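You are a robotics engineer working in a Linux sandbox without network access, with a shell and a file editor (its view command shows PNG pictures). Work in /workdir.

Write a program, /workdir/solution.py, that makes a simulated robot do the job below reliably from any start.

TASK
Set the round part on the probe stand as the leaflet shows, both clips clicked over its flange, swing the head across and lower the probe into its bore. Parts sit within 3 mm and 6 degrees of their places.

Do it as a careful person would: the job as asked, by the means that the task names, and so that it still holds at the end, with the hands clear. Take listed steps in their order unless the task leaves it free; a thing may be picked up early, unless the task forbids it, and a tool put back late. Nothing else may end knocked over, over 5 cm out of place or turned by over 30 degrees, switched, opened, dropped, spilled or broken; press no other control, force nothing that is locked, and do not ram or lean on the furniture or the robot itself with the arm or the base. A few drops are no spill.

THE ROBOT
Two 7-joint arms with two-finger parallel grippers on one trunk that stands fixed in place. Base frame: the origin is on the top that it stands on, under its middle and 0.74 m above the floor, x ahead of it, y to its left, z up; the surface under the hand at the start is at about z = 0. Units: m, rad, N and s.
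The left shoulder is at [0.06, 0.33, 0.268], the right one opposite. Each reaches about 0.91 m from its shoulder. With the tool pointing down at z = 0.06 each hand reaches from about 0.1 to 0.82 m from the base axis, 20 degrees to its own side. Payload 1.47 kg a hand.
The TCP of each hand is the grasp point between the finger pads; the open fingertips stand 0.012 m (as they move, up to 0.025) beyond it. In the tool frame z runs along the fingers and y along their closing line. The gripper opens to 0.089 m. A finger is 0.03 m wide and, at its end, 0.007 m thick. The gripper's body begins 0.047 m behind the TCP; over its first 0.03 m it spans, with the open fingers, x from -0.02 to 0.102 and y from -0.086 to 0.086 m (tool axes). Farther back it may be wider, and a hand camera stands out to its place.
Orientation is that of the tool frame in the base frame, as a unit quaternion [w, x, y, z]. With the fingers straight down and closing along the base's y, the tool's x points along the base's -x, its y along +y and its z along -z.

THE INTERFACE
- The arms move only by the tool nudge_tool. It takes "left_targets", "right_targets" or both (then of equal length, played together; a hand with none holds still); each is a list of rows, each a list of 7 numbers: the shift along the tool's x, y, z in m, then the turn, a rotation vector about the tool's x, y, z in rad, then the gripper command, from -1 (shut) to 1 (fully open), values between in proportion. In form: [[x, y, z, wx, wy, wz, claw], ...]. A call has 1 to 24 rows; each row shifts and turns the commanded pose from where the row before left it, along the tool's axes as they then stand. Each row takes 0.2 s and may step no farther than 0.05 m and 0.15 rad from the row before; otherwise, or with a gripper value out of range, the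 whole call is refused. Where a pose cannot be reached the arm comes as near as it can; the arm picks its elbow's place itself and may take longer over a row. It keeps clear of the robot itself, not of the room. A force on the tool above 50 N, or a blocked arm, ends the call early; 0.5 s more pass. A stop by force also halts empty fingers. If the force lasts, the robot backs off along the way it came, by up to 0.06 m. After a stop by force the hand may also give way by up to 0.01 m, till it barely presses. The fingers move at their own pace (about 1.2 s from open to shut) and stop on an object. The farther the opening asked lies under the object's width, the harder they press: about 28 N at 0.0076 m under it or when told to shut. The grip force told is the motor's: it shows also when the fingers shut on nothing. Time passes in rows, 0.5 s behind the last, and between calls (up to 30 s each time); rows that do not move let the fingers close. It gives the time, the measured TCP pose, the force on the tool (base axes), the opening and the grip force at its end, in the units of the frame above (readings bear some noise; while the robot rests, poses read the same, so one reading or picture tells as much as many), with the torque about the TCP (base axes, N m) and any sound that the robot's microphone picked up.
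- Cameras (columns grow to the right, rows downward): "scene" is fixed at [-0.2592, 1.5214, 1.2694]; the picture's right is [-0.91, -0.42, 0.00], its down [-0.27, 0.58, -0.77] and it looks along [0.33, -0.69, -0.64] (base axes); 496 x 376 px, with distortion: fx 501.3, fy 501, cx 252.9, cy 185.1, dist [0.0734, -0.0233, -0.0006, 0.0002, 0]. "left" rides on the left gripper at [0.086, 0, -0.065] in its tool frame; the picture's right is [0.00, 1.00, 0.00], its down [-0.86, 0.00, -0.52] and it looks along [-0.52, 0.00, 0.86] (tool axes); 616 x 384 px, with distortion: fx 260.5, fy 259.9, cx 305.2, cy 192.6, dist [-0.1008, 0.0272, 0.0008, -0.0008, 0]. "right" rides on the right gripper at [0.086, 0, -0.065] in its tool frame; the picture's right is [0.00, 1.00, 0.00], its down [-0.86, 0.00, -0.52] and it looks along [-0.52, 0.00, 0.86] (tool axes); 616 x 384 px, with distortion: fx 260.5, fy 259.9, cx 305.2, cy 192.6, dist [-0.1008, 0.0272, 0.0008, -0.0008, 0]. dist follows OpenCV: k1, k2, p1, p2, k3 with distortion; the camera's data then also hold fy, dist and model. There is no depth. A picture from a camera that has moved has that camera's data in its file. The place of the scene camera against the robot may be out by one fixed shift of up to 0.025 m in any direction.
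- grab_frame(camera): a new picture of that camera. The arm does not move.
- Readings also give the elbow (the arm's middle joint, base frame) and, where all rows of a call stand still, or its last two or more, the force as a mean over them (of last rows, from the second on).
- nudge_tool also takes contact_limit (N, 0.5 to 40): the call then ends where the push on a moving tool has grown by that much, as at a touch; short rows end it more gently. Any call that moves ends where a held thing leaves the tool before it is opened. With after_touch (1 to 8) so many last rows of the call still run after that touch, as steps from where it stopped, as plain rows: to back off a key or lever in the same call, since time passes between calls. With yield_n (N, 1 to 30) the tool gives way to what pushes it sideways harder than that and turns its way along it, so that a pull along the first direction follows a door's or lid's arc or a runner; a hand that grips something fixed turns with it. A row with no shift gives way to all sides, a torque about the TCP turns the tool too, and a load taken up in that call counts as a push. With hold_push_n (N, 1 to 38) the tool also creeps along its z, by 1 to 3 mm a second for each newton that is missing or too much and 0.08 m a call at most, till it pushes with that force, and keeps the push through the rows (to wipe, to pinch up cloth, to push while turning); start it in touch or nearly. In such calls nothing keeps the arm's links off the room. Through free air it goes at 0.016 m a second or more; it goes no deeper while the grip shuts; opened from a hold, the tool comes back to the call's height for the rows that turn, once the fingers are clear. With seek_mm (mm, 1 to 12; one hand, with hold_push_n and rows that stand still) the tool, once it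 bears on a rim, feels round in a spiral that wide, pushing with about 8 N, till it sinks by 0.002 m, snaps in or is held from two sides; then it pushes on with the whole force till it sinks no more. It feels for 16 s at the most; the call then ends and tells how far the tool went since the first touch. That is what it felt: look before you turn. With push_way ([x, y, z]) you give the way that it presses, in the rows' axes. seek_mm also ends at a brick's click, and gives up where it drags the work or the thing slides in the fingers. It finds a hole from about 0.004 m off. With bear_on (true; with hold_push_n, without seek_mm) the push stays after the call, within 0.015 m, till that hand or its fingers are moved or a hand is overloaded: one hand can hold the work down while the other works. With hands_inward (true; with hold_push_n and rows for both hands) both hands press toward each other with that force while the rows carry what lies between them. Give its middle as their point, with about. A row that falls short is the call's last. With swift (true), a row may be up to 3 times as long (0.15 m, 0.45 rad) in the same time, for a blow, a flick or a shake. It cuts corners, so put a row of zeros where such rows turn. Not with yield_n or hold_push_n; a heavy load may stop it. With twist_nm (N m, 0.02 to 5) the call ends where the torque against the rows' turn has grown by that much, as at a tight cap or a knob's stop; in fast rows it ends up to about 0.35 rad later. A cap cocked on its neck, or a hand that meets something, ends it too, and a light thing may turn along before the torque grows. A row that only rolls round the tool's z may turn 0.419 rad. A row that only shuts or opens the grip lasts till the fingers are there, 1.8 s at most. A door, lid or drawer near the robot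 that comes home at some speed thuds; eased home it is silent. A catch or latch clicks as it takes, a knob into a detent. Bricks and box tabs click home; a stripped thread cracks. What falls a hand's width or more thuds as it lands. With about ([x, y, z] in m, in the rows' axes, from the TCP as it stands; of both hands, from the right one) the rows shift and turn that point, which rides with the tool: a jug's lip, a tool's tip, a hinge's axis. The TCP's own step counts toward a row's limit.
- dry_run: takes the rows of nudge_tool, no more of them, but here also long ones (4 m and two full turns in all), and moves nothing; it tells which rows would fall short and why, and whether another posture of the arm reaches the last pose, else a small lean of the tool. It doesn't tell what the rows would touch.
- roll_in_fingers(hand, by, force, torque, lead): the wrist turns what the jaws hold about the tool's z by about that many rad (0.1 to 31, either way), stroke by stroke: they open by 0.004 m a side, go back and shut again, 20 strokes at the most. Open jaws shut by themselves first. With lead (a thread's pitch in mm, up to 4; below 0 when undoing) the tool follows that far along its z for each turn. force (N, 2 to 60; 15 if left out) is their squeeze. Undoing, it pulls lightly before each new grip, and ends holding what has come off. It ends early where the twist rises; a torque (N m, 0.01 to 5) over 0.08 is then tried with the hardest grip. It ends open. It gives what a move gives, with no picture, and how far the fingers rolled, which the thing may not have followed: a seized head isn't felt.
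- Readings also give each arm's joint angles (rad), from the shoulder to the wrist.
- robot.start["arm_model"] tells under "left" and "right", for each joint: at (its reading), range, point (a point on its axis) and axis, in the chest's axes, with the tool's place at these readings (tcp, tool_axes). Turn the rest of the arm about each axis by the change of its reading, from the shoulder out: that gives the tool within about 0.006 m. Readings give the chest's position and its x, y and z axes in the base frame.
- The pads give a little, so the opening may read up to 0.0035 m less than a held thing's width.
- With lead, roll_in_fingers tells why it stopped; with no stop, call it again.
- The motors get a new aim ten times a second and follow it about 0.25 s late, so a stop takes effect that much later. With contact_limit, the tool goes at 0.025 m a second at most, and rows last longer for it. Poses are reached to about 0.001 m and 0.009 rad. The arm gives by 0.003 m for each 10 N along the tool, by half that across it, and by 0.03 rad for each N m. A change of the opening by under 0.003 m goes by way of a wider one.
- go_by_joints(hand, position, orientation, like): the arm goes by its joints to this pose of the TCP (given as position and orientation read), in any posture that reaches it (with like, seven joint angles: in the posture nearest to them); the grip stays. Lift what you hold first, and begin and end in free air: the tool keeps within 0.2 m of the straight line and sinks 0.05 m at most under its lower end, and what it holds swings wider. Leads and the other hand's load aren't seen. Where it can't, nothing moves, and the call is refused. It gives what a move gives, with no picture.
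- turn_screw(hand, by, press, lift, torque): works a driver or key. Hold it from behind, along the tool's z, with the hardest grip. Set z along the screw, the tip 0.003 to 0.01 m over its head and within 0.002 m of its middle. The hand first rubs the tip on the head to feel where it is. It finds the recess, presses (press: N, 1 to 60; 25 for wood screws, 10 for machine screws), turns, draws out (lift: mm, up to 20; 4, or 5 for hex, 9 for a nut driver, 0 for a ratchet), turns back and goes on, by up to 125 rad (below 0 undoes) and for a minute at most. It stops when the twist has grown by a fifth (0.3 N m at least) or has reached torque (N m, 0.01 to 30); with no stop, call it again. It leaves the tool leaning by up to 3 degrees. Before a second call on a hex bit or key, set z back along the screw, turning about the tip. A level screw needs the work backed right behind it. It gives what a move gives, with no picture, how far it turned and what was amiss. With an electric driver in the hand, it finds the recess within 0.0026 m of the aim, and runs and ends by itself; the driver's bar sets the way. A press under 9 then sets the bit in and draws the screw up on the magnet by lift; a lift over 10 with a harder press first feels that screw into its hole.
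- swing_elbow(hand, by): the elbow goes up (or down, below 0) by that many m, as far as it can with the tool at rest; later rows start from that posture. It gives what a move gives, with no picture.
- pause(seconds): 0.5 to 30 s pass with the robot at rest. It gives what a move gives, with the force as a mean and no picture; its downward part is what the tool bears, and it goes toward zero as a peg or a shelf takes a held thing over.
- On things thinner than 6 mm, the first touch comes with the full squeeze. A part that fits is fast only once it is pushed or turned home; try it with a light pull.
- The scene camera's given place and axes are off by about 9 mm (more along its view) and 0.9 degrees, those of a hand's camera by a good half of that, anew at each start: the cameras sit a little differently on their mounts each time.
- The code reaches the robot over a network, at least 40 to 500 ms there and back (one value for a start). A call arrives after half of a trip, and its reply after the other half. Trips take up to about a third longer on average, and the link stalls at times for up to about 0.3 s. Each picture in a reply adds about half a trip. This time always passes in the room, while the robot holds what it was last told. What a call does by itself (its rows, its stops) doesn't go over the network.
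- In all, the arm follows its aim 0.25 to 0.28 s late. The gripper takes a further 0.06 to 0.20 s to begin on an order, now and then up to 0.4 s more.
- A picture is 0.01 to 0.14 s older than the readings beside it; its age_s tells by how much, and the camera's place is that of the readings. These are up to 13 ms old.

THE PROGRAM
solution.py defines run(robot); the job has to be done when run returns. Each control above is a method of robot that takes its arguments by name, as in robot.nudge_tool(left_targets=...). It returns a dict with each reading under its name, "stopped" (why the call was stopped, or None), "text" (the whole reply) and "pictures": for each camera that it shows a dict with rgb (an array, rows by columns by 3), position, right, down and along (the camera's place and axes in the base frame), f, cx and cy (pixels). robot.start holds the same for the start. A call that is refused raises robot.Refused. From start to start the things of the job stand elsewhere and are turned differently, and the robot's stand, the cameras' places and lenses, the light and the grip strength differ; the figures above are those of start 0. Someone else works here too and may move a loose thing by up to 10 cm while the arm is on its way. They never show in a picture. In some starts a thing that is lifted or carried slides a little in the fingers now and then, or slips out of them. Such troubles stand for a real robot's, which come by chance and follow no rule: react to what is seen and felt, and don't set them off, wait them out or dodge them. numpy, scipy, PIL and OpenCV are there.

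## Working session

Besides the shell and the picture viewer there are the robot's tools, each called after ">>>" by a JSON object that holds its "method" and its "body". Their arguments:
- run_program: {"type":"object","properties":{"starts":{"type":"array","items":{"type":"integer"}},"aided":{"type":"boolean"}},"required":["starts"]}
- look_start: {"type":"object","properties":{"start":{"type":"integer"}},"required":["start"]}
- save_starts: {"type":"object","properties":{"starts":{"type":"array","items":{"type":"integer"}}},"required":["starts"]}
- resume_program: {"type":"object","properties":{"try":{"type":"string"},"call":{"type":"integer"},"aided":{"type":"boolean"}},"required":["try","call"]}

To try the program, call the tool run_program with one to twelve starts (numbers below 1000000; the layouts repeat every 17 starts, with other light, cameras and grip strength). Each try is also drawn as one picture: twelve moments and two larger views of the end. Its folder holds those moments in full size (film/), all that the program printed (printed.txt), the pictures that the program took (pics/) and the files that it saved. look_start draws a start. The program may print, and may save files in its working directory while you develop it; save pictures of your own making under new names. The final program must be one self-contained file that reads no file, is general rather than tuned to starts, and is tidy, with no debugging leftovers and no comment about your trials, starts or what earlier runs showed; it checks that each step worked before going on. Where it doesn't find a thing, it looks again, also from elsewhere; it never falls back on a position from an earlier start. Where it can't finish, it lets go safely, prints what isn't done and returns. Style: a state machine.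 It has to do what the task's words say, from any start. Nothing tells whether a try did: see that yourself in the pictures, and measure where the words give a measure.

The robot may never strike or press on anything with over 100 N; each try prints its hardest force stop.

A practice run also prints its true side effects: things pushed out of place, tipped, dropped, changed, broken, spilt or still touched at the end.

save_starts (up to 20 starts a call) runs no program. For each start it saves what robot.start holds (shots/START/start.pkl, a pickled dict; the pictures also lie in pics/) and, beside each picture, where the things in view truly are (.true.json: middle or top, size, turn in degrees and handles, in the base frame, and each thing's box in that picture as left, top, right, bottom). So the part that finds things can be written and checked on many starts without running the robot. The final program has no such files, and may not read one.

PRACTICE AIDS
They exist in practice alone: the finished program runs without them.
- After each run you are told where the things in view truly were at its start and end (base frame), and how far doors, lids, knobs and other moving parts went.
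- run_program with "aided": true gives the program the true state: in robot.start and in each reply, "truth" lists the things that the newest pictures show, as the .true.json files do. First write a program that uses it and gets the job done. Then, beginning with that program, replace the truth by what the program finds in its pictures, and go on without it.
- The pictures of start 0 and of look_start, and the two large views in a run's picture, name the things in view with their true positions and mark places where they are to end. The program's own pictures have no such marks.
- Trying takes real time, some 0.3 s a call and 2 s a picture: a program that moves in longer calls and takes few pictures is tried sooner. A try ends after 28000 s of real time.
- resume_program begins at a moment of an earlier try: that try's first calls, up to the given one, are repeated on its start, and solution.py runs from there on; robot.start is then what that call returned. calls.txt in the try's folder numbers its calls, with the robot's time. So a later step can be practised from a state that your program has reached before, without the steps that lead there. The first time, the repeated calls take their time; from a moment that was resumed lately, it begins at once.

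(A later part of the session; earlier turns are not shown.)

```bash
cd /workdir; cat src/f_vision.py src/g_lookout.py
```

```text
# ---------------------------------------------------------------- seeing

class Camera:
    """A hand camera: its lens, how it truly sits on its mount, and how the table looks to it."""

    def __init__(self, data):
        self.focal, self.centre = np.array([data["f"], data["fy"]]), np.array([data["cx"], data["cy"]])
        self.distortion = np.array(data["dist"])
        self.size = np.array(data["rgb"].shape[1::-1])
        self.correction = np.eye(4)
        self.gains, self.table_green = np.ones(3), 0.055
        coarse = np.indices(self.size // 4).T * 4 + 1.5
        flat = cv2.undistortPoints(((coarse - self.centre) / self.focal).reshape(-1, 1, 2), np.eye(3), self.distortion)
        rays = np.dstack([flat.reshape(coarse.shape), np.ones(coarse.shape[:2])])
        self.rays = rays / length(rays)[..., None]

    def project(self, points):
        """Pixels of points in the camera's own axes."""
        depth = np.maximum(points[..., 2], 1e-3)
        x, y = (points[..., 0] / depth).clip(-3, 3), (points[..., 1] / depth).clip(-3, 3)
        k1, k2, p1, p2, k3 = self.distortion
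        square = x * x + y * y
        scale = np.where(points[..., 2] > 1e-3, 1 + square * (k1 + square * (k2 + square * k3)), 1e3)
        bent = [x * scale + 2 * p1 * x * y + p2 * (square + 2 * x * x),
                y * scale + 2 * p2 * x * y + p1 * (square + 2 * y * y)]
        return np.stack(bent, -1) * self.focal + self.centre

    def learn_table(self, pictures):
        """Take the greenest of the common colours for the table, and balance the colours on it."""
        rgb = np.vstack([cv2.GaussianBlur(p.rgb, (0, 0), 1.5)[::3, ::3].reshape(-1, 3) for p in pictures])
        red, green, blue = np.log(rgb[(rgb.min(1) > 40) & (rgb.max(1) < 245)]).T
        tint = np.stack([green - (red + blue) / 2, red - blue], 1)
        counts, greens, warmths = np.histogram2d(*tint.T, (np.arange(-0.2, 0.3, 0.004), np.arange(-0.6, 0.6, 0.008)))
        counts = ndimage.gaussian_filter(counts, 2)
        peaks = np.argwhere((counts == ndimage.maximum_filter(counts, 7)) & (counts > 0.25 * counts.max()))
        peak = np.array([greens[peaks[-1, 0]], warmths[peaks[-1, 1]]])
        greenness, warmth = np.median(tint[(np.abs(tint - peak) < (0.02, 0.05)).all(1)], 0)
        self.gains = np.exp([-warmth / 2, -greenness, warmth / 2]).astype(np.float32)
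        self.table_green = float(np.clip(greenness - np.median(tint[tint[:, 0] < greenness - 0.03, 0]), 0.04, 0.08))


class Picture:
    """A picture with the camera's place; what the robot's own spheres cover counts as unseen."""

    def __init__(self, camera, data, blockers):
        self.camera, self.rgb = camera, data["rgb"].astype(np.float32)
        self.stated = shift(data["position"])
        self.stated[:3, :3] = Rotation.from_matrix(np.stack([data["right"], data["down"], data["along"]], 1)).as_matrix()
        centres = apply(inverse(self.pose), blockers[:, :3])
        tangents = np.sqrt(np.maximum(np.square(centres).sum(1) - np.square(blockers[:, 3] + 2 * MM), 1e-6))
        self.open = ~(camera.rays @ centres.T > tangents).any(2)
        self.open[[0, -1]] = self.open[:, [0, -1]] = False

    @property
    def pose(self):
        return self.stated @ self.camera.correction

    @property
    def eye(self):
        return self.pose[:3, 3]

    def project(self, points):
        return self.camera.project(apply(inverse(self.pose), points))

    def shows(self, pixels):
        column, row = np.moveaxis((pixels.clip(0, self.camera.size - 1) / 4).astype(int), -1, 0)
        return self.open[row, column]

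    @cached_property
    def channels(self):
        """Brightness (1 on the table), greenness (0 on grey things, 1 on the table), warmth and redness."""
        rgb = cv2.GaussianBlur(self.rgb, (0, 0), 0.6) * self.camera.gains
        red, green, blue = np.moveaxis(rgb, -1, 0)
        bright = (red + green + blue) / 3 + 3
        greenness = cv2.GaussianBlur(green - (red + blue) / 2, (0, 0), 1.0) / self.camera.table_green + bright
        is_table = (np.abs(greenness / bright - 1) < 0.4) & (np.abs(red - blue) < 0.06 * bright) & (bright > 50)
        level = np.percentile(bright[is_table], 60) if is_table.mean() > 0.02 else np.float32(125)
        return bright / level, greenness / level, ((red + green) / 2 - blue) / level, (red - green) / level

    @cached_property
    def colours(self):
        """For each colour, how surely each pixel shows it (0 to 1)."""
        bright, green, warm, red = self.channels
        green, warm, red = green / bright, warm / (bright + 0.1), red / (bright + 0.1)
        plain = ramp(np.abs(warm), 0.3, 0.15)
        dark_line = ramp(bright / cv2.morphologyEx(bright, cv2.MORPH_CLOSE, np.ones((7, 7))), 0.88, 0.74)
        table = (ramp(green, 0.3, 0.7) * ramp(np.abs(warm), 0.2, 0.1) * ramp(bright, 0.3, 0.45) * ramp(bright, 1.6, 1.4)
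                 * (1 - dark_line))
        grey = plain * ramp(green, 0.8, 0.4)
        dark, pale = ramp(bright, 0.95, 0.65) * (1 - table) * plain, grey * ramp(bright, 0.6, 1.0)
        maps = {"table": table, "other": 1 - table, "dark": dark, "light": ramp(bright, 0.4, 0.8),
                "pale": pale, "dull": 1 - pale, "slate": grey * ramp(warm, 0.02, -0.03) * ramp(bright, 0.4, 0.6),
                "glass": ramp(green, 0.4, 1.2) * plain,
                "pit": ramp(bright / cv2.medianBlur(cv2.blur(bright, (15, 15)), 3), 0.95, 0.6),
                "brass": ramp(warm, 0.12, 0.5) * ramp(red - 0.7 * warm, 0.12, 0),
                "red": ramp(red, 0.12, 0.55) * ramp(red - warm, -0.1, 0.1)}
        shown = np.kron(self.open, np.ones((4, 4), bool))
        return {name: np.where(shown, image, 0.3).astype(np.float16) for name, image in maps.items()}

    def colour_at(self, colour, points):
        pixels = (self.project(points) + 0.5).clip(0, self.camera.size - 1).astype(int)
        return self.colours[colour][pixels[..., 1], pixels[..., 0]].astype(np.float32)

    @cached_property
    def contrasts(self):
        """For each colour, an image that drops at the edge of a patch of that colour."""
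        bright, green, warm, red = self.channels
        return {"brass": warm, "red": red, "steel": -0.4 * green, "pale": bright - 0.3 * green,
                "light": bright, "dark": -bright}

    def outline(self, kind, pose):
        """Points along the thing's silhouette and marks: colour, points in its frame, pixels, outward normals, size."""
        pieces = [piece for piece in kind.shape.pieces if piece.colour]
        marks = [m for m in kind.marks if apply(inverse(pose), self.eye)[2] > m.heights[0]]
        hulls = []
        for piece in pieces + marks:
            pixels = self.project(apply(pose, piece.vertices))
            order = cv2.convexHull(pixels.astype(np.float32), returnPoints=False).ravel()
            sides = np.roll(pixels[order], -1, 0) - pixels[order]
            hulls.append((piece, order, pixels[order], sides[:, ::-1] * [1, -1] / (length(sides)[:, None] + 1e-9)))
        for index, (piece, order, corners, normals) in enumerate(hulls):
            run = np.concatenate([[0], np.cumsum(length(np.roll(corners, -1, 0) - corners))])
            if not 8 < run[-1] < 3000:
                continue
            where = np.interp(np.linspace(0, run[-1], int(np.clip(run[-1] / 2.5, 12, 70)), endpoint=False),
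                              run, np.arange(len(run)))
            side, part = where.astype(int), (where % 1)[:, None]
            points = piece.vertices[order[side]] * (1 - part) + piece.vertices[np.roll(order, -1)[side]] * part
            pixels = self.project(apply(pose, points))
            keep = self.shows(pixels)
            for other, _, other_corners, other_normals in hulls[:len(pieces) * (index < len(pieces))]:
                if other is not piece:
                    beyond = (pixels + 1.5 * normals[side])[:, None] - other_corners
                    keep &= (beyond * other_normals).sum(-1).max(1) > 0.5
            if keep.any():
                yield piece.colour, points[keep], pixels[keep], normals[side][keep], run[-1] / np.pi

    def edges(self, kind, pose, reach):
        """Outline points, their normals, the pixels where edges show within reach, and whether one does."""
        offsets = np.arange(-reach - 1.25, reach + 1.3, 0.5)
        found = [(np.zeros((0, 3)), np.zeros((0, 2)), np.zeros((0, 2)), np.zeros(0, bool))]
        for colour, points, pixels, normals, size in self.outline(kind, pose):
            if reach > 3 and size < 2 * reach:
                continue
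            across = (pixels[:, None] + offsets[:, None] * normals[:, None]).astype(np.float32)
            profile = cv2.remap(self.contrasts[colour], across, None, cv2.INTER_CUBIC)
            drop, at = profile[:, :-3] - profile[:, 3:], offsets[:-3] + 0.75
            best = (drop / (1 + 0.5 * (at / reach) ** 2))[:, 1:-1].argmax(1) + 1
            before, top, after = (drop[np.arange(len(drop)), best + k] for k in (-1, 0, 1))
            bend = np.minimum(before + after - 2 * top, -1e-6)
            offset = at[best] + 0.25 * ((before - after) / bend).clip(-2, 2)
            found.append((points, normals, pixels + offset[:, None] * normals, (top > 0.045) & (np.abs(offset) < reach)))
        return [np.concatenate(column) for column in zip(*found)]

    def support(self, kind, pose, within=1.0):
        """The share of the thing's outline along which the picture shows an edge."""
        points, normals, seen, shown = self.edges(kind, pose, 2.5)
        off = ((self.project(apply(pose, points)) - seen) * normals).sum(1)
        return (shown / (1 + (off / within) ** 4)).sum() / max(len(points), 25)


def likeness(samples, poses, pictures):
    """How well the colours fit (0 to 1), for each picture and pose."""
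    return np.array([np.mean([picture.colour_at(colour, apply(poses, points)).mean(-1)
                              for colour, points in samples.items()], 0) for picture in pictures])


def agreed_likeness(samples, poses, pictures):
    """The likeness mainly in the three pictures that fit best, as the others may have something in the way.

    Bare table seen where the thing's main colour should be counts against it in any picture.
    """
    scores = likeness(samples, poses, pictures)
    bare = likeness({"table": next(iter(samples.values()))}, poses, pictures)
    return 0.8 * np.sort(scores, 0)[-3:].mean(0) + 0.2 * scores.mean(0) - 0.4 * bare.max(0)


def looseness(kind):
    """How far a first guess of a pose may be off, along and about each of the thing's axes."""
    leans = bool(kind.waists)
    return np.array([1, 1, 1, leans, leans, not kind.is_round]) * np.repeat([4 * MM, 8 * DEG], 3)


def fit(kind, pose, pictures, reaches=(3, 2, 1.5), play=None, calibrate=False, tethered=False):
    """Move a pose until its outline lies on the pictures' edges; the camera's mount may be fitted along.

    Each of the six rows of play is one way, and how far, the pose may be off.  A tethered fit stays near the given
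    pose, and lets all edges be a little out alike: shading does that, and one picture would take it for distance.
    """
    camera = pictures[0].camera
    play = block_diag(np.diag(looseness(kind)) if play is None else play,
                      np.diag(np.repeat([4 * MM, 0.5 * DEG], 3) * calibrate))
    about, trials = shift(0, 0, kind.anchor), np.vstack([np.zeros(12), play * 0.01])
    gone, tether, swell = np.zeros(13), 10 * tethered, 0.7 * tethered
    for reach in reaches:
        rows = []
        for picture in pictures:
            points, normals, seen, shown = picture.edges(kind, pose, reach)
            views = inverse(picture.pose @ motion(trials[:, 6:])) @ pose @ about @ motion(trials[:, :6]) @ inverse(about)
            rows.append(((camera.project(apply(views, points[shown])) - seen[shown]) * normals[shown]).sum(-1))
        off = np.hstack(rows)
        slopes = np.vstack([(off[1:] - off[0]) / 0.01, np.full(off.shape[1], swell)])
        off, step = off[0] + swell * gone[12], np.zeros(13)
        for scale in reach * np.array([1, 0.7, 0.5, 0.35, 0.3, 0.3]):
            weighted = slopes / (1 + ((off + step @ slopes) / scale) ** 2)
            step = -np.linalg.solve(weighted @ slopes.T + (2 + tether) * np.eye(13), weighted @ off + tether * gone)
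        gone += step
        pose = pose @ about @ motion(step[:12] @ play[:, :6]) @ inverse(about)
        camera.correction = camera.correction @ motion(step[:12] @ play[:, 6:])
    return pose


def calibrated(pose, near, far):
    """The stand's pose on the table, fitted together with the camera's mount."""
    pose, play = shift(0, 0, -pose[2, 3]) @ pose, np.diag(looseness(STAND) * [1, 1, 0, 0, 0, 1])
    pose = fit(STAND, pose, near, (14, 8), play, calibrate=True)
    views = near + [picture for picture in far if likeness(STAND.samples, pose[None], [picture]) > 0.6]
    return fit(STAND, pose, views, (5, 3, 2, 1.5, 1.5), play, calibrate=True)


def settled(kind, pose, pictures):
    """A pose that is about on the table is set right onto it, squarely if it is nearly so, and fitted there."""
    axis = pose[:3, 2] * (UP if pose[2, 2] > np.cos(8 * DEG) else 1 - UP if kind.is_round and abs(pose[2, 2]) < 0.15 else 1)
    middle = apply(pose, kind.shape.middle)
    square = shift(middle) @ motion([0, 0, 0, *np.cross(pose[:3, 2], axis / length(axis))]) @ shift(-middle) @ pose
    gap = apply(square, kind.shape.vertices)[:, 2].min()
    if abs(gap) > 4 * MM:
        return pose
    x, y, z = square[:3, :3]
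    play = block_diag(np.array([x, y, 0 * z]) * 3 * MM, np.array([0 * x, 0 * y, z]) * 4 * DEG)
    return fit(kind, shift(0, 0, -gap) @ square, pictures, (2, 1.5), play)


def rated(kind, pose, pictures):
    """The thing that fits the pictures near a pose; its quality tells how well it does."""
    scores = likeness(kind.samples, pose[None], pictures)[:, 0]
    views = [pictures[k] for k in np.argsort(-scores)[:4] if scores[k] > max(0.55, 0.75 * scores.max())]
    if len(views) < 2:
        return Thing(kind, pose, 0.0)
    pose = fit(kind, pose, views)
    support = np.sort([view.support(kind, pose) for view in views])[-3:].mean()
    return Thing(kind, settled(kind, pose, views), support * agreed_likeness(kind.samples, pose[None], pictures)[0])


def is_gone(thing, pictures):
    """Whether a picture shows bare table where the thing should be."""
    return likeness({"table": next(iter(thing.kind.samples.values()))}, thing.pose[None], pictures).max() > 0.8


def likely_spots(kind, pictures, centre, radius):
    """Places within a circle where the pictures hint at a thing of this kind, the likeliest first."""
    pace = np.clip(kind.shape.reach / 12, 3 * MM, 9 * MM)
    span = np.arange(-radius, radius, pace)
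    heights = np.arange(0.007, 0.08, 0.005) if kind.anchor else [0.0]
    spots = np.stack(np.meshgrid(centre[0] + span, centre[1] + span, heights), -1).reshape(-1, 3)
    spots = spots[length(spots[:, :2] - centre[:2]) < radius]
    if kind.anchor:
        middle = {colour: points[:1] for colour, points in kind.hint.items()}
        spots = spots[np.sort(likeness(middle, shift(spots), pictures), 0)[-2:].mean(0) > 0.4]
    scores = agreed_likeness(kind.hint, shift(spots), pictures)
    spots = spots[np.argsort(-scores)[:(scores > 0.35).sum()]]
    while len(spots):
        yield spots[0]
        spots = spots[length(spots - spots[0]) > 0.6 * kind.shape.reach]


def guesses(kind, spot, pictures, random):
    """A few different poses near a spot whose colours fit well."""
    count = 4000 if kind.anchor else 40 if kind.is_round else 6000
    poses = shift(spot + random.normal(size=(count, 3)) * 0.09 * kind.shape.reach * [1, 1, kind.anchor > 0])
    if kind.anchor:
        poses[:, :3, :3] = Rotation.random(count, random).as_matrix()
    else:
        poses = poses @ turn(2, random.uniform(-np.pi, np.pi, count))
    about = shift(0, 0, kind.anchor)
    corners = kind.shape.vertices[::4]

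    def merit(anchored):
        own = anchored.reshape(-1, 4, 4) @ inverse(about)
        sunk = ramp(apply(own, corners)[..., 2].min(1), -2 * MM, -12 * MM)
        return (agreed_likeness(kind.samples, own, pictures) - sunk).reshape(anchored.shape[:-2])

    poses = poses[np.argsort(-merit(poses))]
    directions = np.round(1.5 * poses[:, :3, 2 if kind.anchor else 0])
    poses = poses[np.unique(directions, axis=0, return_index=True)[1]]
    play = looseness(kind) * (np.array([0.6, 0.6, 0.6, 2, 2, 2]) if kind.anchor else np.array([1, 1, 0, 0, 0, 1]))
    for scale in np.geomspace(1, 0.15, 10):
        steps = random.normal(size=(len(poses), 30, 6)) * play * scale * (np.arange(30) > 0)[:, None]
        tried = poses[:, None] @ motion(steps)
        merits = merit(tried)
        best = np.argsort(-merits.max(1))[:max(int(0.75 * len(poses)), 10)]
        poses = tried[best, merits[best].argmax(1)]
    if kind.anchor and kind.is_round:
        poses = np.stack([poses, poses @ turn(0, np.pi) @ shift(0, 0, 5 * MM)], 1).reshape(-1, 4, 4)
    axes, chosen = slice(2, 3) if kind.is_round else slice(0, 3), []
    for pose in poses:
        if all(np.abs(pose[:3, axes] - other[:3, axes]).max() > 0.5 for other in chosen):
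            chosen.append(pose)
    return [pose @ inverse(about) for pose in chosen[:4]]


def find(kind, pictures, centre, radius, most=1):
    """Up to so many things of a kind within a circle, the one that fits the pictures best first."""
    random = np.random.default_rng(0)
    spots = itertools.islice(likely_spots(kind, pictures, centre, radius), 2 * most + 3)
    found = [rated(kind, pose, pictures) for spot in spots for pose in guesses(kind, spot, pictures, random)]
    things = []
    for thing in sorted(found, key=lambda t: -t.quality):
        if thing.quality > 0.25 and not any(thing.overlaps(other) for other in things):
            things.append(thing)
    return things[:most]


def find_head(column, pictures):
    """The head as it stands on the column: swung by some angle and let down by some way."""
    poses = (column @ turn(2, np.arange(-4, 97, 2) * DEG)[:, None] @ shift(np.arange(0, -56, -5)[:, None] * MM * UP))
    poses = poses.reshape(-1, 4, 4)
    play = np.diag([0, 0, 6 * MM, 0, 0, 3 * DEG])
    pose = fit(HEAD, poses[likeness(HEAD.samples, poses, pictures).mean(0).argmax()], pictures, (10, 6, 3, 2), play)
    return Thing(HEAD, pose, np.mean([picture.support(HEAD, pose, within=2.5) for picture in pictures]))


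class Lookout:
    """Brings the hand camera to places from which it sees what is asked for."""

    MOUNT = np.array([0.086, 0.0, -0.065])
    SQUINT = 21 * DEG       # between the fingers' direction and the line of sight to the open part of a picture

    def __init__(self, robot, pilot):
        self.robot, self.pilot, self.arm, self.world = robot, pilot, pilot.arm, pilot.world
        self.camera = Camera(robot.start["pictures"][self.arm.side])

    def snap(self):
        data = self.robot.grab_frame(camera=self.arm.side)["pictures"][self.arm.side]
        fingers = finger_spheres(self.arm.gap) if self.arm.opening else finger_spheres(self.arm.gap + 6 * MM, fine=True)
        centres, radii = self.arm.kinematics.link_spheres(self.arm.kinematics.frames(self.arm.joints))
        blockers = np.column_stack([np.vstack([apply(self.arm.pose, fingers[:, :3]), centres[0]]),
                                    np.concatenate([fingers[:, 3], radii])])
        return Picture(self.camera, data, blockers)

    def look(self, points, distance, lean=30 * DEG, earlier=(), without=(), yaw=None):
        """A picture of some points, leaning by about so much, from another side than the earlier pictures."""
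        target, hand = np.mean(points, 0), hand_spheres(FULL_GAP)
        if self.arm.opening != FULL_GAP:
            hand = np.vstack([hand, finger_spheres(self.arm.gap)])
        yaws, leans, spans = (grid.ravel() for grid in np.meshgrid(
            np.arange(24) * 15 * DEG, np.array([-70, -55, -42, -30, -15, 0, 15, 30]) * DEG, [1, 1.3, 1.7, 2.2]))
        poses = (shift(target) @ turn(2, yaws) @ turn(1, np.pi + leans) @ shift(-distance * spans[:, None] * UP)
                 @ turn(1, self.SQUINT) @ shift(-self.MOUNT))
        room = np.minimum(self.world.clearance(poses, hand), lowest(poses, hand) - 0.035)
        yaws, leans, spans, poses, room = (values[room > 0.014] for values in (yaws, leans, spans, poses, room))
        eyes = apply(poses, self.MOUNT)
        lines = points[:, None] + (eyes[:, None, None] - points[:, None]) * np.geomspace(0.03, 1, 24)[:, None]
        hidden = (self.world.altered(without).distance(lines) < 0).any(-1).mean(-1)
        costs = 6 * hidden + (np.abs(np.abs(leans) - lean) / (20 * DEG)) ** 2 + 2.5 * (spans - 1) + 0.01 / room
        if yaw is not None:
            costs += np.abs(wrap(yaws - yaw))
        for picture in earlier:
            former = (picture.eye - target) / length(picture.eye - target)
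            costs += 3 * ramp(np.arccos(((eyes - target) @ former / length(eyes - target)).clip(-1, 1)), 50 * DEG, 0)
        options = []
        for k in np.argsort(costs)[:200]:
            posture = self.pilot.posture([poses[k]], hand)
            if posture:
                options.append((costs[k] + posture[0] + 0.25 * np.abs(posture[1] - self.arm.joints).max(), posture[1]))
            if len(options) == 10:
                break
        for _, joints in sorted(options, key=lambda option: option[0])[:4]:
            with contextlib.suppress(NoWay):
                self.pilot.travel(joints, hand_spheres(self.arm.gap))
                self.arm.grip(FULL_GAP)
                return self.snap()
        raise NoWay("no place to look from")

    def look_round(self, points, count=3, distance=0.16, without=(), earlier=()):
        pictures = []
        for _ in range(count):
            pictures.append(self.look(points, distance, earlier=[*earlier, *pictures], without=without))
        return pictures
```

```bash
cd /workdir; cat src/h_grasp.py src/i_fitter.py
```

```text
# ---------------------------------------------------------------- choosing grips

SPINS = np.arange(24) * 15 * DEG
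SLANTS = np.array([0, 30, -30, 55, -55, 78, -78]) * DEG


@dataclass
class Holds:
    """Tool poses in a thing's frame that pinch it (spins x holds), with each hold's tilt and how unsure it is."""
    kind: Kind
    width: float
    poses: np.ndarray
    tilts: np.ndarray
    costs: np.ndarray

    @property
    def wings(self):
        """The pieces that stand out beyond what is pinched."""
        return [piece for piece in self.kind.shape.pieces if length(piece.vertices[:, :2]).max() > self.width / 2 + MM]


def pinches(kind, waist, frames, steepest):
    """The holds on a waist in each of some frames, with the tool tilted by up to so many degrees from its axis."""
    tilts, across, along = (grid.ravel() for grid in np.meshgrid(
        np.arange(-steepest, min(steepest + 1, 180), 10) * DEG, np.arange(-24, 25, 3) * MM,
        np.arange(-12, 20, 1.5) * MM, indexing="ij"))
    width, (low, high) = 2 * waist.radii[0], waist.heights
    tip = fingertip(width)
    poses = shift(0, 0, (low + high) / 2) @ turn(1, np.pi + tilts) @ shift(np.stack([across, 0 * across, along - tip], 1))
    line = apply(inverse(poses), np.linspace(low + MM, high - MM, 30)[:, None] * UP)
    inside = np.minimum(PAD_HALF_WIDTH - np.abs(line[..., 0]), tip - line[..., 2])
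    bite = np.sqrt(ramp(inside, 0.5 * MM, 5 * MM)).mean(1) * (high - low - 2 * MM)
    keep = bite > 3 * MM
    costs = (7 * MM / bite[keep]) ** 2 + (4.5 * MM / bite[keep]) ** 6 + 0.3 * (across[keep] / PAD_HALF_WIDTH) ** 2
    return Holds(kind, width, frames[:, None] @ poses[keep], tilts[keep], costs)


def holds_round(thing, waist, steepest):
    """The holds all round a waist; on a lying thing most of them close about level."""
    nearly_level = np.array([-10, -5, 5, 10, 170, 175, 185, 190]) * DEG
    spins = SPINS if thing.is_upright else np.concatenate([SPINS, nearly_level]) + heading(thing.pose[2, :2])
    return pinches(thing.kind, waist, turn(2, spins), steepest)


def all_holds(thing):
    """The holds that will do to carry a thing as it stands or lies, be it by its two ends."""
    if thing.is_upright:
        return [holds_round(thing, thing.kind.waists[0], 90)]
    half = thing.kind.shape.middle[2]
    ends = shift(0, 0, half) @ turn(0, np.array([-1, 1]) * np.pi / 2)
    return [*(holds_round(thing, waist, 180) for waist in thing.kind.waists),
            pinches(thing.kind, Round((-4, 4), half / MM), ends, 180)]


@dataclass
class Access:
    """One way for the hand to come to a thing or to its seat."""
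    grip: np.ndarray        # the tool's pose there
    lift: np.ndarray        # the straight way from there into free air
    joints: np.ndarray      # the posture at the end of that way
    hold: np.ndarray        # the tool's pose in the thing's frame
    width: float
    opening: float


class Accesses:
    """All the ways to have the fingers on a thing at one pose, with a cost for each spin and hold.

    The fingertips are checked for all of them at once, the hand and the arm only for those that come into question.
    A thing that may drop into its seat is held higher by as much as keeps the fingertips off the rim.
    """

    DOUBT = 0.15            # the cost of each check that is still to be made

    def __init__(self, pilot, world, holds, pose, play, slants=SLANTS, depth=0.0, drop=0.0):
        self.pilot, self.holds, self.slants, self.opening = pilot, holds, slants, holds.width + 2 * play
        self.others, self.outline = world, apply(pose, holds.kind.shape.vertices[::2])
        self.world = world.altered(added=[Thing(Kind("wings", Shape(*holds.wings)), pose)] if holds.wings else [])
        self.opened, self.shut = finger_spheres(self.opening, fine=True), finger_spheres(holds.width, fine=True)
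        self.hand = hand_spheres(self.opening)
        self.grips, self.lifts = pose @ holds.poses, np.zeros(holds.poses.shape[:2] + (3,))
        self.checks = np.zeros(holds.poses.shape[:2], int)
        tips, open_tips = (part[(part[:, 3] < 2 * MM) & (np.abs(part[:, 0]) > 0.013)] for part in (self.shut, self.opened))
        raised = np.clip(pose[2, 3] + depth + 3 * MM - lowest(self.grips, tips), 0, drop)
        self.grips[..., 2, 3] += raised
        above_table = np.minimum(2 * (lowest(self.grips, np.vstack([tips, open_tips])) - 0.4 * MM),
                                 lowest(self.grips, HAND_BODY) - 5 * MM)
        self.room = self.room_left(self.grips, np.minimum(above_table, 0.012), ((tips, MM),))
        lean = np.arccos(-self.grips[..., 2, 2].clip(-1, 1))
        self.costs = 0.3 * (lean / (45 * DEG)) ** 2 + 100 * raised + self.tightness(self.room) + 3 * self.DOUBT
        for snag in world.snags:
            off = np.abs(self.grips - snag)
            self.costs += 1.5 * ramp(off[..., :3, :3].max((-1, -2)), 0.7, 0) * (length(off[..., :3, 3]) < 0.04)

    @staticmethod
    def tightness(room):
        return np.where(room > 0, 1.2 * MM / (np.abs(room) + 0.4 * MM), np.inf)

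    def room_left(self, grips, room, parts):
        """What is left of the room once some more parts of the hand, each with its berth, have been checked."""
        room = room.copy()
        for part, berth in parts:
            left = room > 0
            if left.any():
                room[left] = np.minimum(room[left], self.world.clearance(grips[left], part) - berth)
        return room

    def can_leave(self, lift):
        """Whether the thing itself comes no nearer to its neighbours on this way; out of a hole it leads straight up."""
        room = self.others.distance(self.outline + np.linspace(0, 1, 7)[:, None, None] * lift, 0.01).min(1)
        return room.min() > min(room[0] - MM, 4 * MM) and (room[0] > -4 * MM or lift[2] > 0.99 * length(lift))

    def body_costs(self, group):
        """What it costs in addition to have room for the gripper's body."""
        grips, before = self.grips[group], self.room[group]
        room = np.where(self.pilot.kinematics.hand_room(grips, self.hand) > MM, before, 0)
        self.room[group] = self.room_left(grips, room, ((HAND_BODY, 4 * MM),))
        return self.tightness(self.room[group]) - self.tightness(before)

    def way_costs(self, group):
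        """What it costs in addition to have room for the fingers and a way out, in the plane between the pads."""
        grips = self.grips[group]
        room = self.room_left(grips, self.room[group], ((self.opened, MM), (self.shut, MM)))
        lifts, best = np.zeros((len(grips), 3)), np.full(len(grips), np.inf)
        level = np.cross(UP, grips[0, :3, 1])
        level /= length(level) + 1e-9
        for slant in self.slants:
            lift = np.cos(slant) * np.cross(grips[0, :3, 1], level) + np.sin(slant) * level
            lift, extra = lift * (0.045 + 0.02 * abs(np.sin(slant))), 0.3 * slant ** 2
            left = np.where(self.tightness(room) + extra < best, room, 0)
            if not (left > 0).any() or lift[2] < 0.01 or not self.can_leave(lift):
                continue
            left[self.pilot.kinematics.hand_room(shift(lift) @ grips, self.hand) < MM] = 0
            for share, berth in ((1, 7 * MM), (0.7, 4 * MM), (0.4, 4 * MM), (0.2, 4 * MM)):
                left = self.room_left(shift(share * lift) @ grips, left, ((HAND_BODY, berth), (self.opened, MM)))
            costs = self.tightness(left) + extra
            lifts[costs < best], best = lift, np.minimum(costs, best)
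        self.lifts[group] = lifts
        return best - self.tightness(self.room[group])

    def checked(self, spin, hold):
        """The access, if all has been checked for it; otherwise one more check is made, for it and its like."""
        grip, lift, done = self.grips[spin, hold], self.lifts[spin, hold], self.checks[spin, hold]
        alike = (self.holds.tilts == self.holds.tilts[hold]) & np.isfinite(self.costs[spin]) & (self.checks[spin] == done)
        if done == 0:
            costs = self.body_costs((spin, alike))
        elif done == 1:
            alike &= length(self.grips[spin, :, :3, 3] - grip[:3, 3]) < 8 * MM
            costs = self.way_costs((spin, alike))
        else:
            posture = self.pilot.posture([shift(lift) @ grip, grip], self.hand)
            if posture and done > 2:
                return Access(grip, lift, posture[1], self.holds.poses[spin, hold], self.holds.width, self.opening)
            costs = max(posture[0] - 0.5, 0) if posture else np.inf
        self.costs[spin, alike] += costs - self.DOUBT
        self.checks[spin, alike] += 1
        return None

    def best(self):
        """The cheapest access, if there is any."""
        while np.isfinite(self.costs.min()):
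            access = self.checked(*np.unravel_index(self.costs.argmin(), self.costs.shape))
            if access:
                return access
        return None


def accesses_to(seat, pilot, world, holds):
    """A thing goes straight down into a hole; onto the table it may come at a slant."""
    return Accesses(pilot, world, holds, seat.pose, 3 * MM, SLANTS[:1] if seat.depth else SLANTS, seat.depth, seat.drop)


@dataclass
class Transfer:
    cost: float
    pick: Access
    put: Access
    goal: Seat


def best_transfer(picks, puts, goal, limit):
    """The cheapest pair of accesses with one hold; None if there is none under the limit."""
    best, tried = None, np.zeros(picks.costs.shape, bool)
    while True:
        totals = picks.costs + (puts.costs.min(0) if goal.any_spin else puts.costs) + picks.holds.costs
        totals[tried] = np.inf
        spin, hold = np.unravel_index(totals.argmin(), totals.shape)
        if not totals[spin, hold] < limit:
            return best
        pick = picks.checked(spin, hold)
        put = pick and puts.checked(puts.costs[:, hold].argmin() if goal.any_spin else spin, hold)
        if put:
            tried[spin] |= picks.holds.tilts == picks.holds.tilts[hold]
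            contortion = np.square(pick.joints - put.joints)[:6 if goal.any_spin else 7].sum()
            cost = totals[spin, hold] + 0.1 * max(contortion - 5, 0)
            if cost < limit:
                best, limit = Transfer(cost, pick, replace(put, hold=pick.hold), goal), cost


class Planner:
    """Chooses the next move of a thing: to its seat, upright into the holder, or to a better place on the table."""

    LIMIT, FAIR, HOLDER_TOLL, TABLE_TOLL = 16.0, 5.0, 0.7, 1.0

    def __init__(self, pilot, thing, seat, play):
        self.pilot, self.world, self.thing, self.play = pilot, pilot.world.altered([thing]), thing, play
        self.holds = holds_round(thing, thing.kind.waists[0], 90)
        goals = [(0.0, seat)]
        if thing.kind.anchor and not thing.is_upright:
            goals += [(self.HOLDER_TOLL, hole) for holder in self.world.things if holder.kind is HOLDER
                      for hole in holes_of(holder, thing.kind) if not any(map(hole.is_taken_by, self.world.things))]
        self.goals = [(toll, goal, accesses_to(goal, pilot, self.world, self.holds)) for toll, goal in goals]

    def picks(self, holds, pose):
        return Accesses(self.pilot, self.world, holds, pose, self.play)

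    def best(self):
        direct = self.onward(self.thing.pose, self.LIMIT)
        if direct and direct.cost < self.FAIR:
            return direct
        return self.detour(direct.cost - self.TABLE_TOLL) or direct if direct else self.detour()

    def onward(self, pose, limit):
        """The best transfer from a pose into a hole."""
        picks, best = self.picks(self.holds, pose), None
        for toll, goal, puts in self.goals:
            transfer = best_transfer(picks, puts, goal, limit - toll)
            if transfer:
                limit = transfer.cost = transfer.cost + toll
                best = transfer
        return best

    def open_spots(self):
        """A few open places on the table that the arm reaches with ease."""
        spots = self.world.clutter.ground[::2, ::2].reshape(-1, 3)
        low, high = (self.world.distance(spots + z * UP, 0.16) for z in (0.015, 0.16))
        reach = length(spots - self.pilot.kinematics.base[:3, 3])
        costs = (3 * ramp(low, 0.08, 0.04) + 2 * ramp(high, 0.16, 0.06) + 3 * ramp(reach, 0.3, 0.16)
                 + 3 * ramp(reach, 0.42, 0.56) + 2 * length(spots - self.thing.middle))
        costs[low < self.thing.kind.shape.reach + 0.008] = np.inf
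        for _ in range(3):
            if np.isfinite(costs.min()):
                yield spots[costs.argmin()]
                costs[length(spots - spots[costs.argmin()]) < 0.08] = np.inf

    def resting_places(self):
        """Seats on the table with the thing lying as it does now, its top end more or less toward the arm."""
        thing = self.thing
        centred = shift(-thing.middle * [1, 1, 0]) @ thing.pose
        for spot in self.open_spots():
            if thing.is_upright and thing.kind.is_round:
                yield Seat("the table", thing.kind, shift(spot) @ centred)
                continue
            toward_arm = heading(self.pilot.kinematics.base[:3, 3] - spot) - heading(thing.pose[:3, 2])
            for aside in np.array([0, 45, -45, 90, -90]) * DEG:
                yield Seat("the table", thing.kind, shift(spot) @ turn(2, toward_arm + aside) @ centred, any_spin=False)

    def detour(self, limit=1.5 * LIMIT):
        """The best transfer to a place on the table from which there is a good way on."""
        picks = [self.picks(holds, self.thing.pose) for holds in all_holds(self.thing)]
        picks, best = [accesses for accesses in picks if accesses.best()], None
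        for goal in self.resting_places() if picks else ():
            onward = self.onward(goal.pose, min(limit - 1.5, self.LIMIT))
            for accesses in picks if onward else ():
                puts = accesses_to(goal, self.pilot, self.world, accesses.holds)
                transfer = best_transfer(accesses, puts, goal, limit - onward.cost)
                if transfer:
                    best, limit = transfer, transfer.cost + onward.cost
            if best and limit < best.cost + self.FAIR:
                break
        return best


def access_from_above(pilot, thing, waist, way, play):
    """A grip on a waist from above with which the hand can follow the thing through some poses."""
    width, lift, (low, high) = 2 * waist.radii[0], 0.045 * UP, waist.heights
    world, opening, options = pilot.world.altered([thing]), width + 2 * play, []
    hand = np.vstack([HAND_BODY, finger_spheres(opening, fine=True), finger_spheres(width, fine=True)])
    for bite in np.linspace(min(high - low - 3 * MM, 0.017), 5 * MM, 4):
        for spin in SPINS:
            hold = shift(waist.at + (high - bite + fingertip(width)) * UP) @ turn(2, spin) @ turn(1, np.pi)
            grips = np.array([shift(lift) @ way[0], *way, shift(lift) @ way[-1]]) @ hold
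            posture = world.clearance(grips, hand).min() > play / 2 and pilot.posture(grips, hand_spheres(opening))
            if posture:
                options.append((posture[0] + 0.3 * abs(np.cos(spin)), Access(grips[1], lift, posture[1], hold, width, opening)))
        if options:
            return min(options, key=lambda option: option[0])[1]
    raise NoWay(f"the hand cannot get at the {thing.kind.name} from above")


# ---------------------------------------------------------------- handling

class Fitter:
    """Takes hold of things and puts them into seats, checking by sight, touch and sound."""

    TOUCH, PUSH, DRAG = 4.0, 8.0, 13.0      # forces: a first contact, pressing home, and the most for anything that slides

    def __init__(self, pilot, lookout):
        self.pilot, self.lookout, self.arm, self.world = pilot, lookout, pilot.arm, pilot.world
        self.thing = None       # what the fingers hold
        self.in_hand = None     # its pose in the tool's frame
        self.as_seen = None     # that pose as the hand camera makes it out
        self.access = None      # how the hand came to where it works now
        self.attempt = None     # the last access that it set out for
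        self.width = 0.0

    @property
    def held_pose(self):
        return self.arm.pose @ self.in_hand

    @property
    def has_hold(self):
        return -4 * MM < self.arm.gap - self.width < 2 * MM

    def check_hold(self):
        if not self.has_hold:
            raise Setback(f"the {self.thing.kind.name} has left the fingers")

    def loaded_hand(self):
        """The hand with what it holds, as spheres."""
        shape = self.thing.kind.shape
        return np.vstack([hand_spheres(self.arm.gap), np.insert(apply(self.in_hand, shape.core[::2]), 3, 0.4 * shape.reach, 1)])

    def take(self, thing, access):
        """Close the fingers on a thing."""
        self.attempt = access
        self.arm.grip(access.opening)
        self.pilot.travel(access.joints, hand_spheres(access.opening))
        if is_gone(thing, [self.lookout.snap()]):
            raise Setback(f"the {thing.kind.name} has been moved")
        self.access, self.width = access, access.width
        self.arm.slide(access.grip, 0.01, contact_limit=self.TOUCH)
        if length(self.arm.pose[:3, 3] - access.grip[:3, 3]) > 2.5 * MM:
            raise Setback(f"the fingers touched something on their way to the {thing.kind.name}")
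        self.arm.grip(0)
        if not self.has_hold:
            raise Setback(f"the fingers did not close on the {thing.kind.name}")

    def withdraw(self):
        """Leave the place of the last grip the way the hand came."""
        lift, done = self.access.lift, self.arm.aim[:3, 3] - self.access.grip[:3, 3]
        if not self.arm.slide(shift(lift * max(1 - done @ lift / (lift @ lift), 0)) @ self.arm.aim, contact_limit=self.DRAG):
            raise Setback("the hand is caught, or has lost its load")
        self.access = None

    def let_go(self):
        """Open the fingers where they are and leave."""
        self.arm.grip(self.access.opening)
        self.thing = None
        self.withdraw()

    def pick(self, thing, access):
        self.take(thing, access)
        self.thing, self.in_hand = thing, inverse(access.hold)
        self.in_hand[[0, 2], 3] += difference(self.arm.pose, access.grip)[[0, 2]]
        self.as_seen = self.see_load(self.in_hand)
        self.world.things.remove(thing)
        self.withdraw()
        self.check_hold()

    def see_load(self, guess):
        """The held thing's pose in the tool's frame, by the hand camera.  If it has slid, then most likely downward."""
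        kind, picture, pose = self.thing.kind, self.lookout.snap(), self.arm.pose @ guess
        closing, down = guess[1, :3], -pose[2, :3]
        down = down - (down @ closing) * closing
        play = block_diag(np.array([down * 4, np.cross(down, closing) * 1.5, closing * 0.5]) * MM,
                          np.outer([4 * DEG, 0, 0], closing))
        near, far = (fit(kind, pose, [picture], reaches, play, tethered=True)
                     for reaches in ((3, 2, 2, 1.5), (12, 8, 5, 3, 2, 1.5)))
        return inverse(self.arm.pose) @ (far if picture.support(kind, far) > picture.support(kind, near) + 0.15 else near)

    def note_slide(self):
        """Look whether the thing sits in the fingers as it did, and take note if it does not."""
        seen, core = self.see_load(self.as_seen), self.thing.kind.shape.core
        if length(apply(seen, core) - apply(self.as_seen, core)).max() > 2 * MM:
            self.in_hand, self.as_seen = seen @ inverse(self.as_seen) @ self.in_hand, seen

    def access_with_load(self, seat):
        poses = turn(2, SPINS if seat.any_spin else [0])[:, None] @ inverse(self.in_hand)
        holds = Holds(seat.kind, self.width, poses, np.zeros(1), np.zeros(1))
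        access = accesses_to(seat, self.pilot, self.world, holds).best()
        return access and replace(access, hold=inverse(self.in_hand))

    def adapted(self, seat, access):
        """The access for the thing as it now sits in the fingers; if it has tipped too far, it goes in as it is."""
        goal, foot = access.grip @ inverse(access.hold), seat.kind.shape.pieces[0].vertices.mean(0)
        grip = goal @ inverse(self.in_hand)
        if length(difference(grip, access.grip)[3:]) > 5 * DEG:
            other = self.access_with_load(seat)
            if other:
                return other
            grip = shift(apply(goal, foot) - apply(access.grip @ self.in_hand, foot)) @ access.grip
        return replace(access, grip=grip, hold=inverse(self.in_hand))

    def carry(self, seat, access):
        """Bring the held thing over its seat; gives the access that fits it there."""
        for _ in range(3):
            joints = access.joints
            self.pilot.travel(joints, self.loaded_hand())
            self.check_hold()
            self.note_slide()
            access = self.adapted(seat, access)
            if access.joints is joints:
                return access
        raise Setback(f"the {seat.kind.name} keeps sliding in the fingers")

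    def put(self, seat, planned):
        """Set the held thing into a seat and let go of it."""
        self.attempt = planned
        self.access = self.carry(seat, self.access_with_load(seat) or planned)
        grip, lift = self.access.grip, self.access.lift
        drop = (grip @ self.in_hand)[2, 3] - seat.pose[2, 3]
        self.arm.sounds.clear()
        self.arm.slide(shift(lift) @ grip, contact_limit=self.TOUCH)
        if self.arm.slide(shift(lift * (seat.depth - drop + 5 * MM) / lift[2]) @ grip, contact_limit=self.TOUCH):
            lag = (self.arm.aim - self.arm.pose)[:2, 3].clip(-MM, MM)
            self.arm.slide(shift(*lag, -2.5 * MM) @ grip, 0.004, contact_limit=self.TOUCH)
        self.check_hold()
        if seat.depth:
            self.work_in(seat, min(drop + (4 if seat.clicks else 2) * MM, seat.depth - 1.75 * MM))
        if seat.clicks:
            self.click_home()
        self.thing.pose = shift(0, 0, seat.pose[2, 3] - self.held_pose[2, 3]) @ self.held_pose
        self.world.things.append(self.thing)
        self.let_go()
        if seat.clicks and not self.has_clicked:
            raise Setback(f"{seat.name} has sprung out again")

    def work_in(self, seat, highest):
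        """A thing that stands too high, on a rim, is pressed and then felt into its hole."""
        for force, options in ((6.0, {}), (self.PUSH, {"seek_mm": 4})):
            if self.held_pose[2, 3] > seat.pose[2, 3] + highest and not self.has_clicked:
                self.arm.press(force, **options)
        self.check_hold()
        if seat.kind.anchor and self.held_pose[2, 3] > seat.pose[2, 3] + max(highest, seat.depth - 4 * MM):
            raise Setback(f"the {seat.kind.name} does not go into its hole")

    @property
    def has_clicked(self):
        return self.arm.sounds[-1:] == ["snap"]

    def click_home(self):
        """Press the clip down, harder each time, until it is heard to snap in."""
        for force in (5.0, self.PUSH, self.DRAG):
            if not self.has_clicked:
                self.arm.press(force)
        if not self.has_clicked:
            raise Setback("the clip does not click home")

    def set_down(self):
        """With nowhere to take it, lower the held thing until it rests on what is under it."""
        over = self.arm.aim
        self.arm.slide(shift(0, 0, -lowest(over, self.loaded_hand()) - 0.01) @ over, contact_limit=self.TOUCH)
        self.arm.grip(self.width + 8 * MM)
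        self.thing = None
        self.arm.slide(over, contact_limit=self.DRAG)

    def lead(self, thing, waist, way, play):
        """Take a thing from above and lead it, without lifting it, through some poses or as far as it goes."""
        self.take(thing, access_from_above(self.pilot, thing, waist, way[::4], play))
        hold = inverse(thing.pose) @ self.arm.pose
        self.arm.follow(way[1:] @ hold, contact_limit=self.DRAG)
        self.access = replace(self.access, grip=self.arm.pose)
        thing.pose = self.arm.pose @ inverse(hold)
        self.let_go()
```

```bash
cd /workdir; for r in 034_start51 034_start53; do echo == $r; W=200 ./lg $r | grep '^#' | grep -v STATE | head -60; done; for r in 52 54 58 60; do echo == $r; W=160 ./lg 034_start$r | grep '^#' | grep -E 'review|SETBACK'; done
```

```text
== 034_start51
# cpu 31
# cam [-1.5 0.2 -9.6 -0.3 5. -0.5] stand [263.4 517.5 0. ]
# holder q0.73 mid [268.2 339.5 10. ] tilt 0.0 axis 0 x 0/0
# glass insert q0.78 mid [331.2 674.1 7. ] tilt 0.0 axis -10 x -75/-0
# centring pin q0.77 mid [160. 369.5 6. ] tilt 90.0 axis 120 x -150/-68
# centring pin q0.74 mid [ 80.2 404.2 18.5] tilt 0.0 axis 7 x -26/-0
# centring pin q0.72 mid [350.1 215.1 18.9] tilt 12.4 axis 114 x -147/2
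# round part q0.71 mid [125.9 546.8 12. ] tilt 0.0 axis -38 x -87/-0
# clip q0.57 mid [346.4 355.1 7.4] tilt 84.8 axis -76 x -167/1
# clip q0.47 mid [198.6 329.2 8.3] tilt 88.7 axis -156 x -66/3
# glass insert q0.77 mid [331. 673.8 7. ] tilt 0.0 axis -54 x 70/0
# plan the glass insert [263. 518.] 3.6 lean 40 40 width 52.0 lift [-27. 2. 48.] at [16.5 0. 24.6]
# load [-0.3 -0.1 0.1] [-0. -0.4 -0. ]
# load [-0. -0. -0.1] [ 0. -0.7 -0. ]
# height 2.2 -> 2.2 lim 3.2 off [-0.1 0.7]
# check the glass insert 0.56 [-0.2 -1.1 -0.7 -0.3 0.1 0. ]
# centring pin q0.74 mid [ 80.4 405.1 18.5] tilt 0.0 axis 62 x -43/0
# plan the table [ 48. 624.] 2.2 lean 30 30 width 12.0 lift [ 6. 27. 48.] at [ 1.5 0. 37.1]
# load [-0.5 -0.4 -0.3] [ 0. -0.3 0. ]
# load [0.1 0.2 0.3] [ 0. -0.2 0. ]
# centring pin q0.79 mid [ 48.2 622.7 18.5] tilt 0.0 axis 5 x -40/-0
# plan centring pin 1 [299. 518.] 1.8 lean 10 10 width 12.0 lift [ 0. -0. 45.] at [ 9.6 -0. 39.6]
# load [-0.5 -0.1 -0.6] [-0. -1.3 0. ]
# load [-0.2 -0.1 0.5] [ 0. -1.3 0. ]
# height 10.6 -> -0.0 lim 3.7 off [-0.4 0.5]
# check centring pin 1 0.54 [-0.4 -0.2 0. 0. 0. -0. ]
# centring pin q0.82 mid [350.2 215. 18.5] tilt 0.0 axis -167 x -179/-0
# plan centring pin 2 [238. 543.] 1.0 lean 0 0 width 12.0 lift [ 0. -0. 45.] at [ 9. 0. 41.4]
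# load [-0.4 0.1 -0.7] [ 0. -1.2 -0. ]
# load [-0.1 0.3 0.2] [-0. -0.5 -0. ]
# height -0.1 -> -0.1 lim 2.0 off [-0.1 0.4]
# check centring pin 2 0.58 [-0.4 -0.3 -0. 0. 0. 0. ]
# holder q0.73 mid [268.3 339.8 10. ] tilt 0.0 axis 0 x 0/0
# centring pin q0.80 mid [159.5 370.2 6. ] tilt 90.0 axis 121 x 31/-18
# plan the table [366. 199.] 10.7 lean 28 28 width 37.0 lift [24. 14. 48.] at [12. 18.5 21.2]
# SETBACK the fingers did not close on the centring pin
# holder q0.73 mid [267.9 339.4 10. ] tilt 0.0 axis 0 x 0/0
# SETBACK the centring pin is not where it was
# SETBACK no centring pin is to be seen
# cpu 27
# cam [-1.5 0.2 -9.6 -0.3 5. -0.5] stand [263.4 517.5 0. ]
# centring pin q0.41 mid [ -5.4 809.7 30.7] tilt 126.7 axis 162 x 76/5
# holder q0.73 mid [267.9 339.9 10. ] tilt 0.0 axis 0 x 0/0
# SETBACK the centring pin is not where it was
# cam [-1.5 0.2 -9.6 -0.3 5. -0.5] stand [263.4 517.5 0. ]
# centring pin q0.35 mid [-11.8 819.8 17.9] tilt 31.2 axis 75 x 77/-31
# holder q0.73 mid [268.2 339.7 10. ] tilt 0.0 axis 0 x 0/0
# SETBACK the centring pin is not where it was
# cam [-1.5 0.2 -9.6 -0.3 5. -0.5] stand [263.4 517.5 0. ]
# centring pin q0.41 mid [ -5.5 879.7 18. ] tilt 30.0 axis -51 x 138/30
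# holder q0.73 mid [268. 339.4 10. ] tilt 0.0 axis 0 x 0/0
# SETBACK the centring pin is not where it was
# cam [-1.5 0.2 -9.6 -0.3 5. -0.5] stand [263.4 517.5 0. ]
# centring pin q0.38 mid [ -6.7 816.9 17.9] tilt 31.3 axis 17 x 10/-31
# holder q0.73 mid [268.2 339.3 10. ] tilt 0.0 axis 0 x 0/0
# SETBACK the centring pin is not where it was
# cam [-1.5 0.2 -9.6 -0.3 5. -0.5] stand [263.4 517.5 0. ]
# centring pin q0.38 mid [-12.7 817.2 17.2] tilt 145.1 axis -23 x 65/2
# holder q0.73 mid [268.2 339.6 10. ] tilt 0.0 axis 0 x -0/0
# centring pin q0.36 mid [-13.9 814.8 18.5] tilt 24.1 axis -179 x 39/20
== 034_start53
# cpu 32
# cam [-0.9 5. 9.7 -7.5 3. -0.8] stand [264.3 318.1 0. ]
# holder q0.77 mid [269.5 140.1 10. ] tilt 0.0 axis 0 x 0/0
# glass insert q0.78 mid [136.4 204.2 7. ] tilt 0.0 axis -151 x 72/0
# centring pin q0.72 mid [387.4 225.4 18.5] tilt 0.0 axis 158 x 68/-0
# centring pin q0.72 mid [170. 310.2 18.5] tilt 0.0 axis 54 x -53/0
# centring pin q0.68 mid [365.6 63.2 18.9] tilt 9.3 axis 93 x -95/9
# round part q0.70 mid [360. 503.2 12. ] tilt 0.0 axis -157 x -177/-0
# clip q0.67 mid [401.1 147.9 7.7] tilt 86.5 axis 135 x 45/-7
# clip q0.62 mid [172.3 400.6 7.1] tilt 87.5 axis 78 x -12/-5
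# glass insert q0.79 mid [136.4 203.8 7. ] tilt 0.0 axis 145 x 169/-0
# plan the glass insert [264. 318.] 3.5 lean 20 20 width 52.0 lift [-0. -0. 45.] at [14.4 0. 25.9]
# load [-0.6 0. 0.4] [-0. -0.1 -0. ]
# load [-0.3 -0.3 0.1] [0. 0.1 0. ]
# height 2.9 -> 2.9 lim 3.2 off [ 0.4 -0.1]
# check the glass insert 0.53 [ 0.8 0.5 -0.6 0.8 -1.9 0. ]
# centring pin q0.80 mid [387.2 225.2 18.5] tilt 0.0 axis -95 x -179/-0
# plan centring pin 1 [300. 318.] 3.2 lean 10 10 width 12.0 lift [-26. -8. 48.] at [15.6 0. 42.6]
# load [-0.6 -0. -0.3] [-0. -1.8 -0. ]
# load [1. 0. 4.4] [ 0. -0.5 0. ]
# height 0.1 -> 0.1 lim 2.0 off [0.3 0.5]
# check centring pin 1 0.73 [ 0.6 -0.7 0. 0. 0. 0. ]
# centring pin q0.78 mid [169.6 310. 18.5] tilt 0.0 axis -11 x 126/0
# plan centring pin 2 [239. 343.] 3.2 lean 40 40 width 12.0 lift [ 0. 0. 45.] at [-25.5 0. 36.5]
# load [-0.1 0.1 0.4] [ 0. -1.4 -0. ]
# load [-0.1 -0.1 0.4] [-0. -1. 0.]
# height -0.0 -> -0.0 lim 2.0 off [ 0.3 -0. ]
# check centring pin 2 0.61 [ 0.4 0.7 0. 0. 0. -0. ]
# centring pin q0.81 mid [365.6 63.8 18.5] tilt 0.0 axis 61 x 19/-0
# plan centring pin 3 [239. 293.] 2.0 lean 10 10 width 12.0 lift [ 0. -0. 45.] at [15.6 0. 41.1]
# load [-0.5 -0.2 -0. ] [ 0. -1.6 0. ]
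# load [0.1 0.5 0.5] [ 0. -0.6 0. ]
# height 10.5 -> -0.1 lim 2.0 off [ 0. -0.3]
# check centring pin 3 0.63 [ 0.5 -0.2 0. 0. 0. 0. ]
# round part q0.85 mid [360.2 503.3 12. ] tilt 0.0 axis 151 x 94/-0
# plan the round part [264. 318.] 11.1 lean 40 40 width 36.6 lift [-48. -16. 35.] at [16.3 -0. 36.4]
# load [ 0.2 -0. -0.3] [ 0. -0.2 -0. ]
# load [2.5 0. 4. ] [0. 4.3 0. ]
# height 2.6 -> 1.6 lim 2.0 off [0.4 0. ]
# SETBACK the round part does not sit as it should
# check the round part 0.55 [ 0.6 -2.7 0.2 -1.2 -0.8 -0. ]
# SETBACK the round part is not where it was
# SETBACK no round part is to be seen
# SETBACK no round part is to be seen
# cpu 21
# SETBACK no round part is to be seen
# cpu 19
# SETBACK no round part is to be seen
# cpu 19
# SETBACK no round part is to be seen
# cpu 18
# SETBACK no round part is to be seen
# cpu 22
# SETBACK no round part is to be seen
# cpu 19
# SETBACK no round part is to be seen
# cpu 18
== 52
# SETBACK the clip has been moved
# STATE review call 596
# review centring pin 1 0.38 [-0.2 0.3 0. 0. 0. -0. ]
# review centring pin 2 0.59 [-0.2 0.5 0. 0. 0. -0. ]
# review centring pin 3 0.63 [ 0.1 0.3 0. 0. 0. -0. ]
# review the round part 0.61 [-0.4 1.4 -0.4 1.1 -1.1 0. ]
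# review the left clip 0.66 [ 0.5 -0.1 0. 0. 0. -1.6]
# review the right clip 0.68 [-0.1 0.3 0. 0. 0. 0. ]
== 54
# STATE review call 466
# review centring pin 1 0.53 [0.7 0.3 0. 0. 0. 0. ]
# review centring pin 2 0.59 [-0.2 0.4 0. 0. 0. -0. ]
# review centring pin 3 0.6 [-0.1 -0.4 0. 0. 0. -0. ]
# review the round part 0.61 [ 1.1 1.6 -0.5 1.2 -0.4 0. ]
# review the left clip 0.6 [-0.4 0.1 0. 0. 0. 0.6]
# review the right clip 0.56 [-0.1 -0.2 0. 0. 0. -0.4]
== 58
# STATE review call 456
# review centring pin 1 0.47 [-0.4 0.1 -0. 0. 0. -0. ]
# review centring pin 2 0.62 [-0.3 0.1 0. 0. 0. -0. ]
# review centring pin 3 0.51 [ 0.1 0.6 -0. 0. 0. -0. ]
# review the round part 0.65 [ 0. -0.3 -0.2 -0.9 -0.9 -0. ]
# review the left clip 0.61 [ 0.4 -0.4 0. 0. 0. 3.9]
# review the right clip 0.52 [ 0.5 -0.1 0. 0. 0. 0.2]
== 60
# SETBACK the left clip has sprung out again
# STATE review call 468
# review centring pin 1 0.56 [0. 0.9 0. 0. 0. 0. ]
# review centring pin 2 0.59 [-0.6 0.4 0. 0. 0. -0. ]
# review centring pin 3 0.54 [-0.1 0.7 0. 0. 0. 0. ]
# review the round part 0.65 [-0.8 0.5 -0.2 0.7 -0.2 0. ]
# review the left clip 0.58 [ 0. 0. 0. 0. 0. -0.2]
# review the right clip 0.58 [ 0.5 -0. 0. 0. 0. -0.2]
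```

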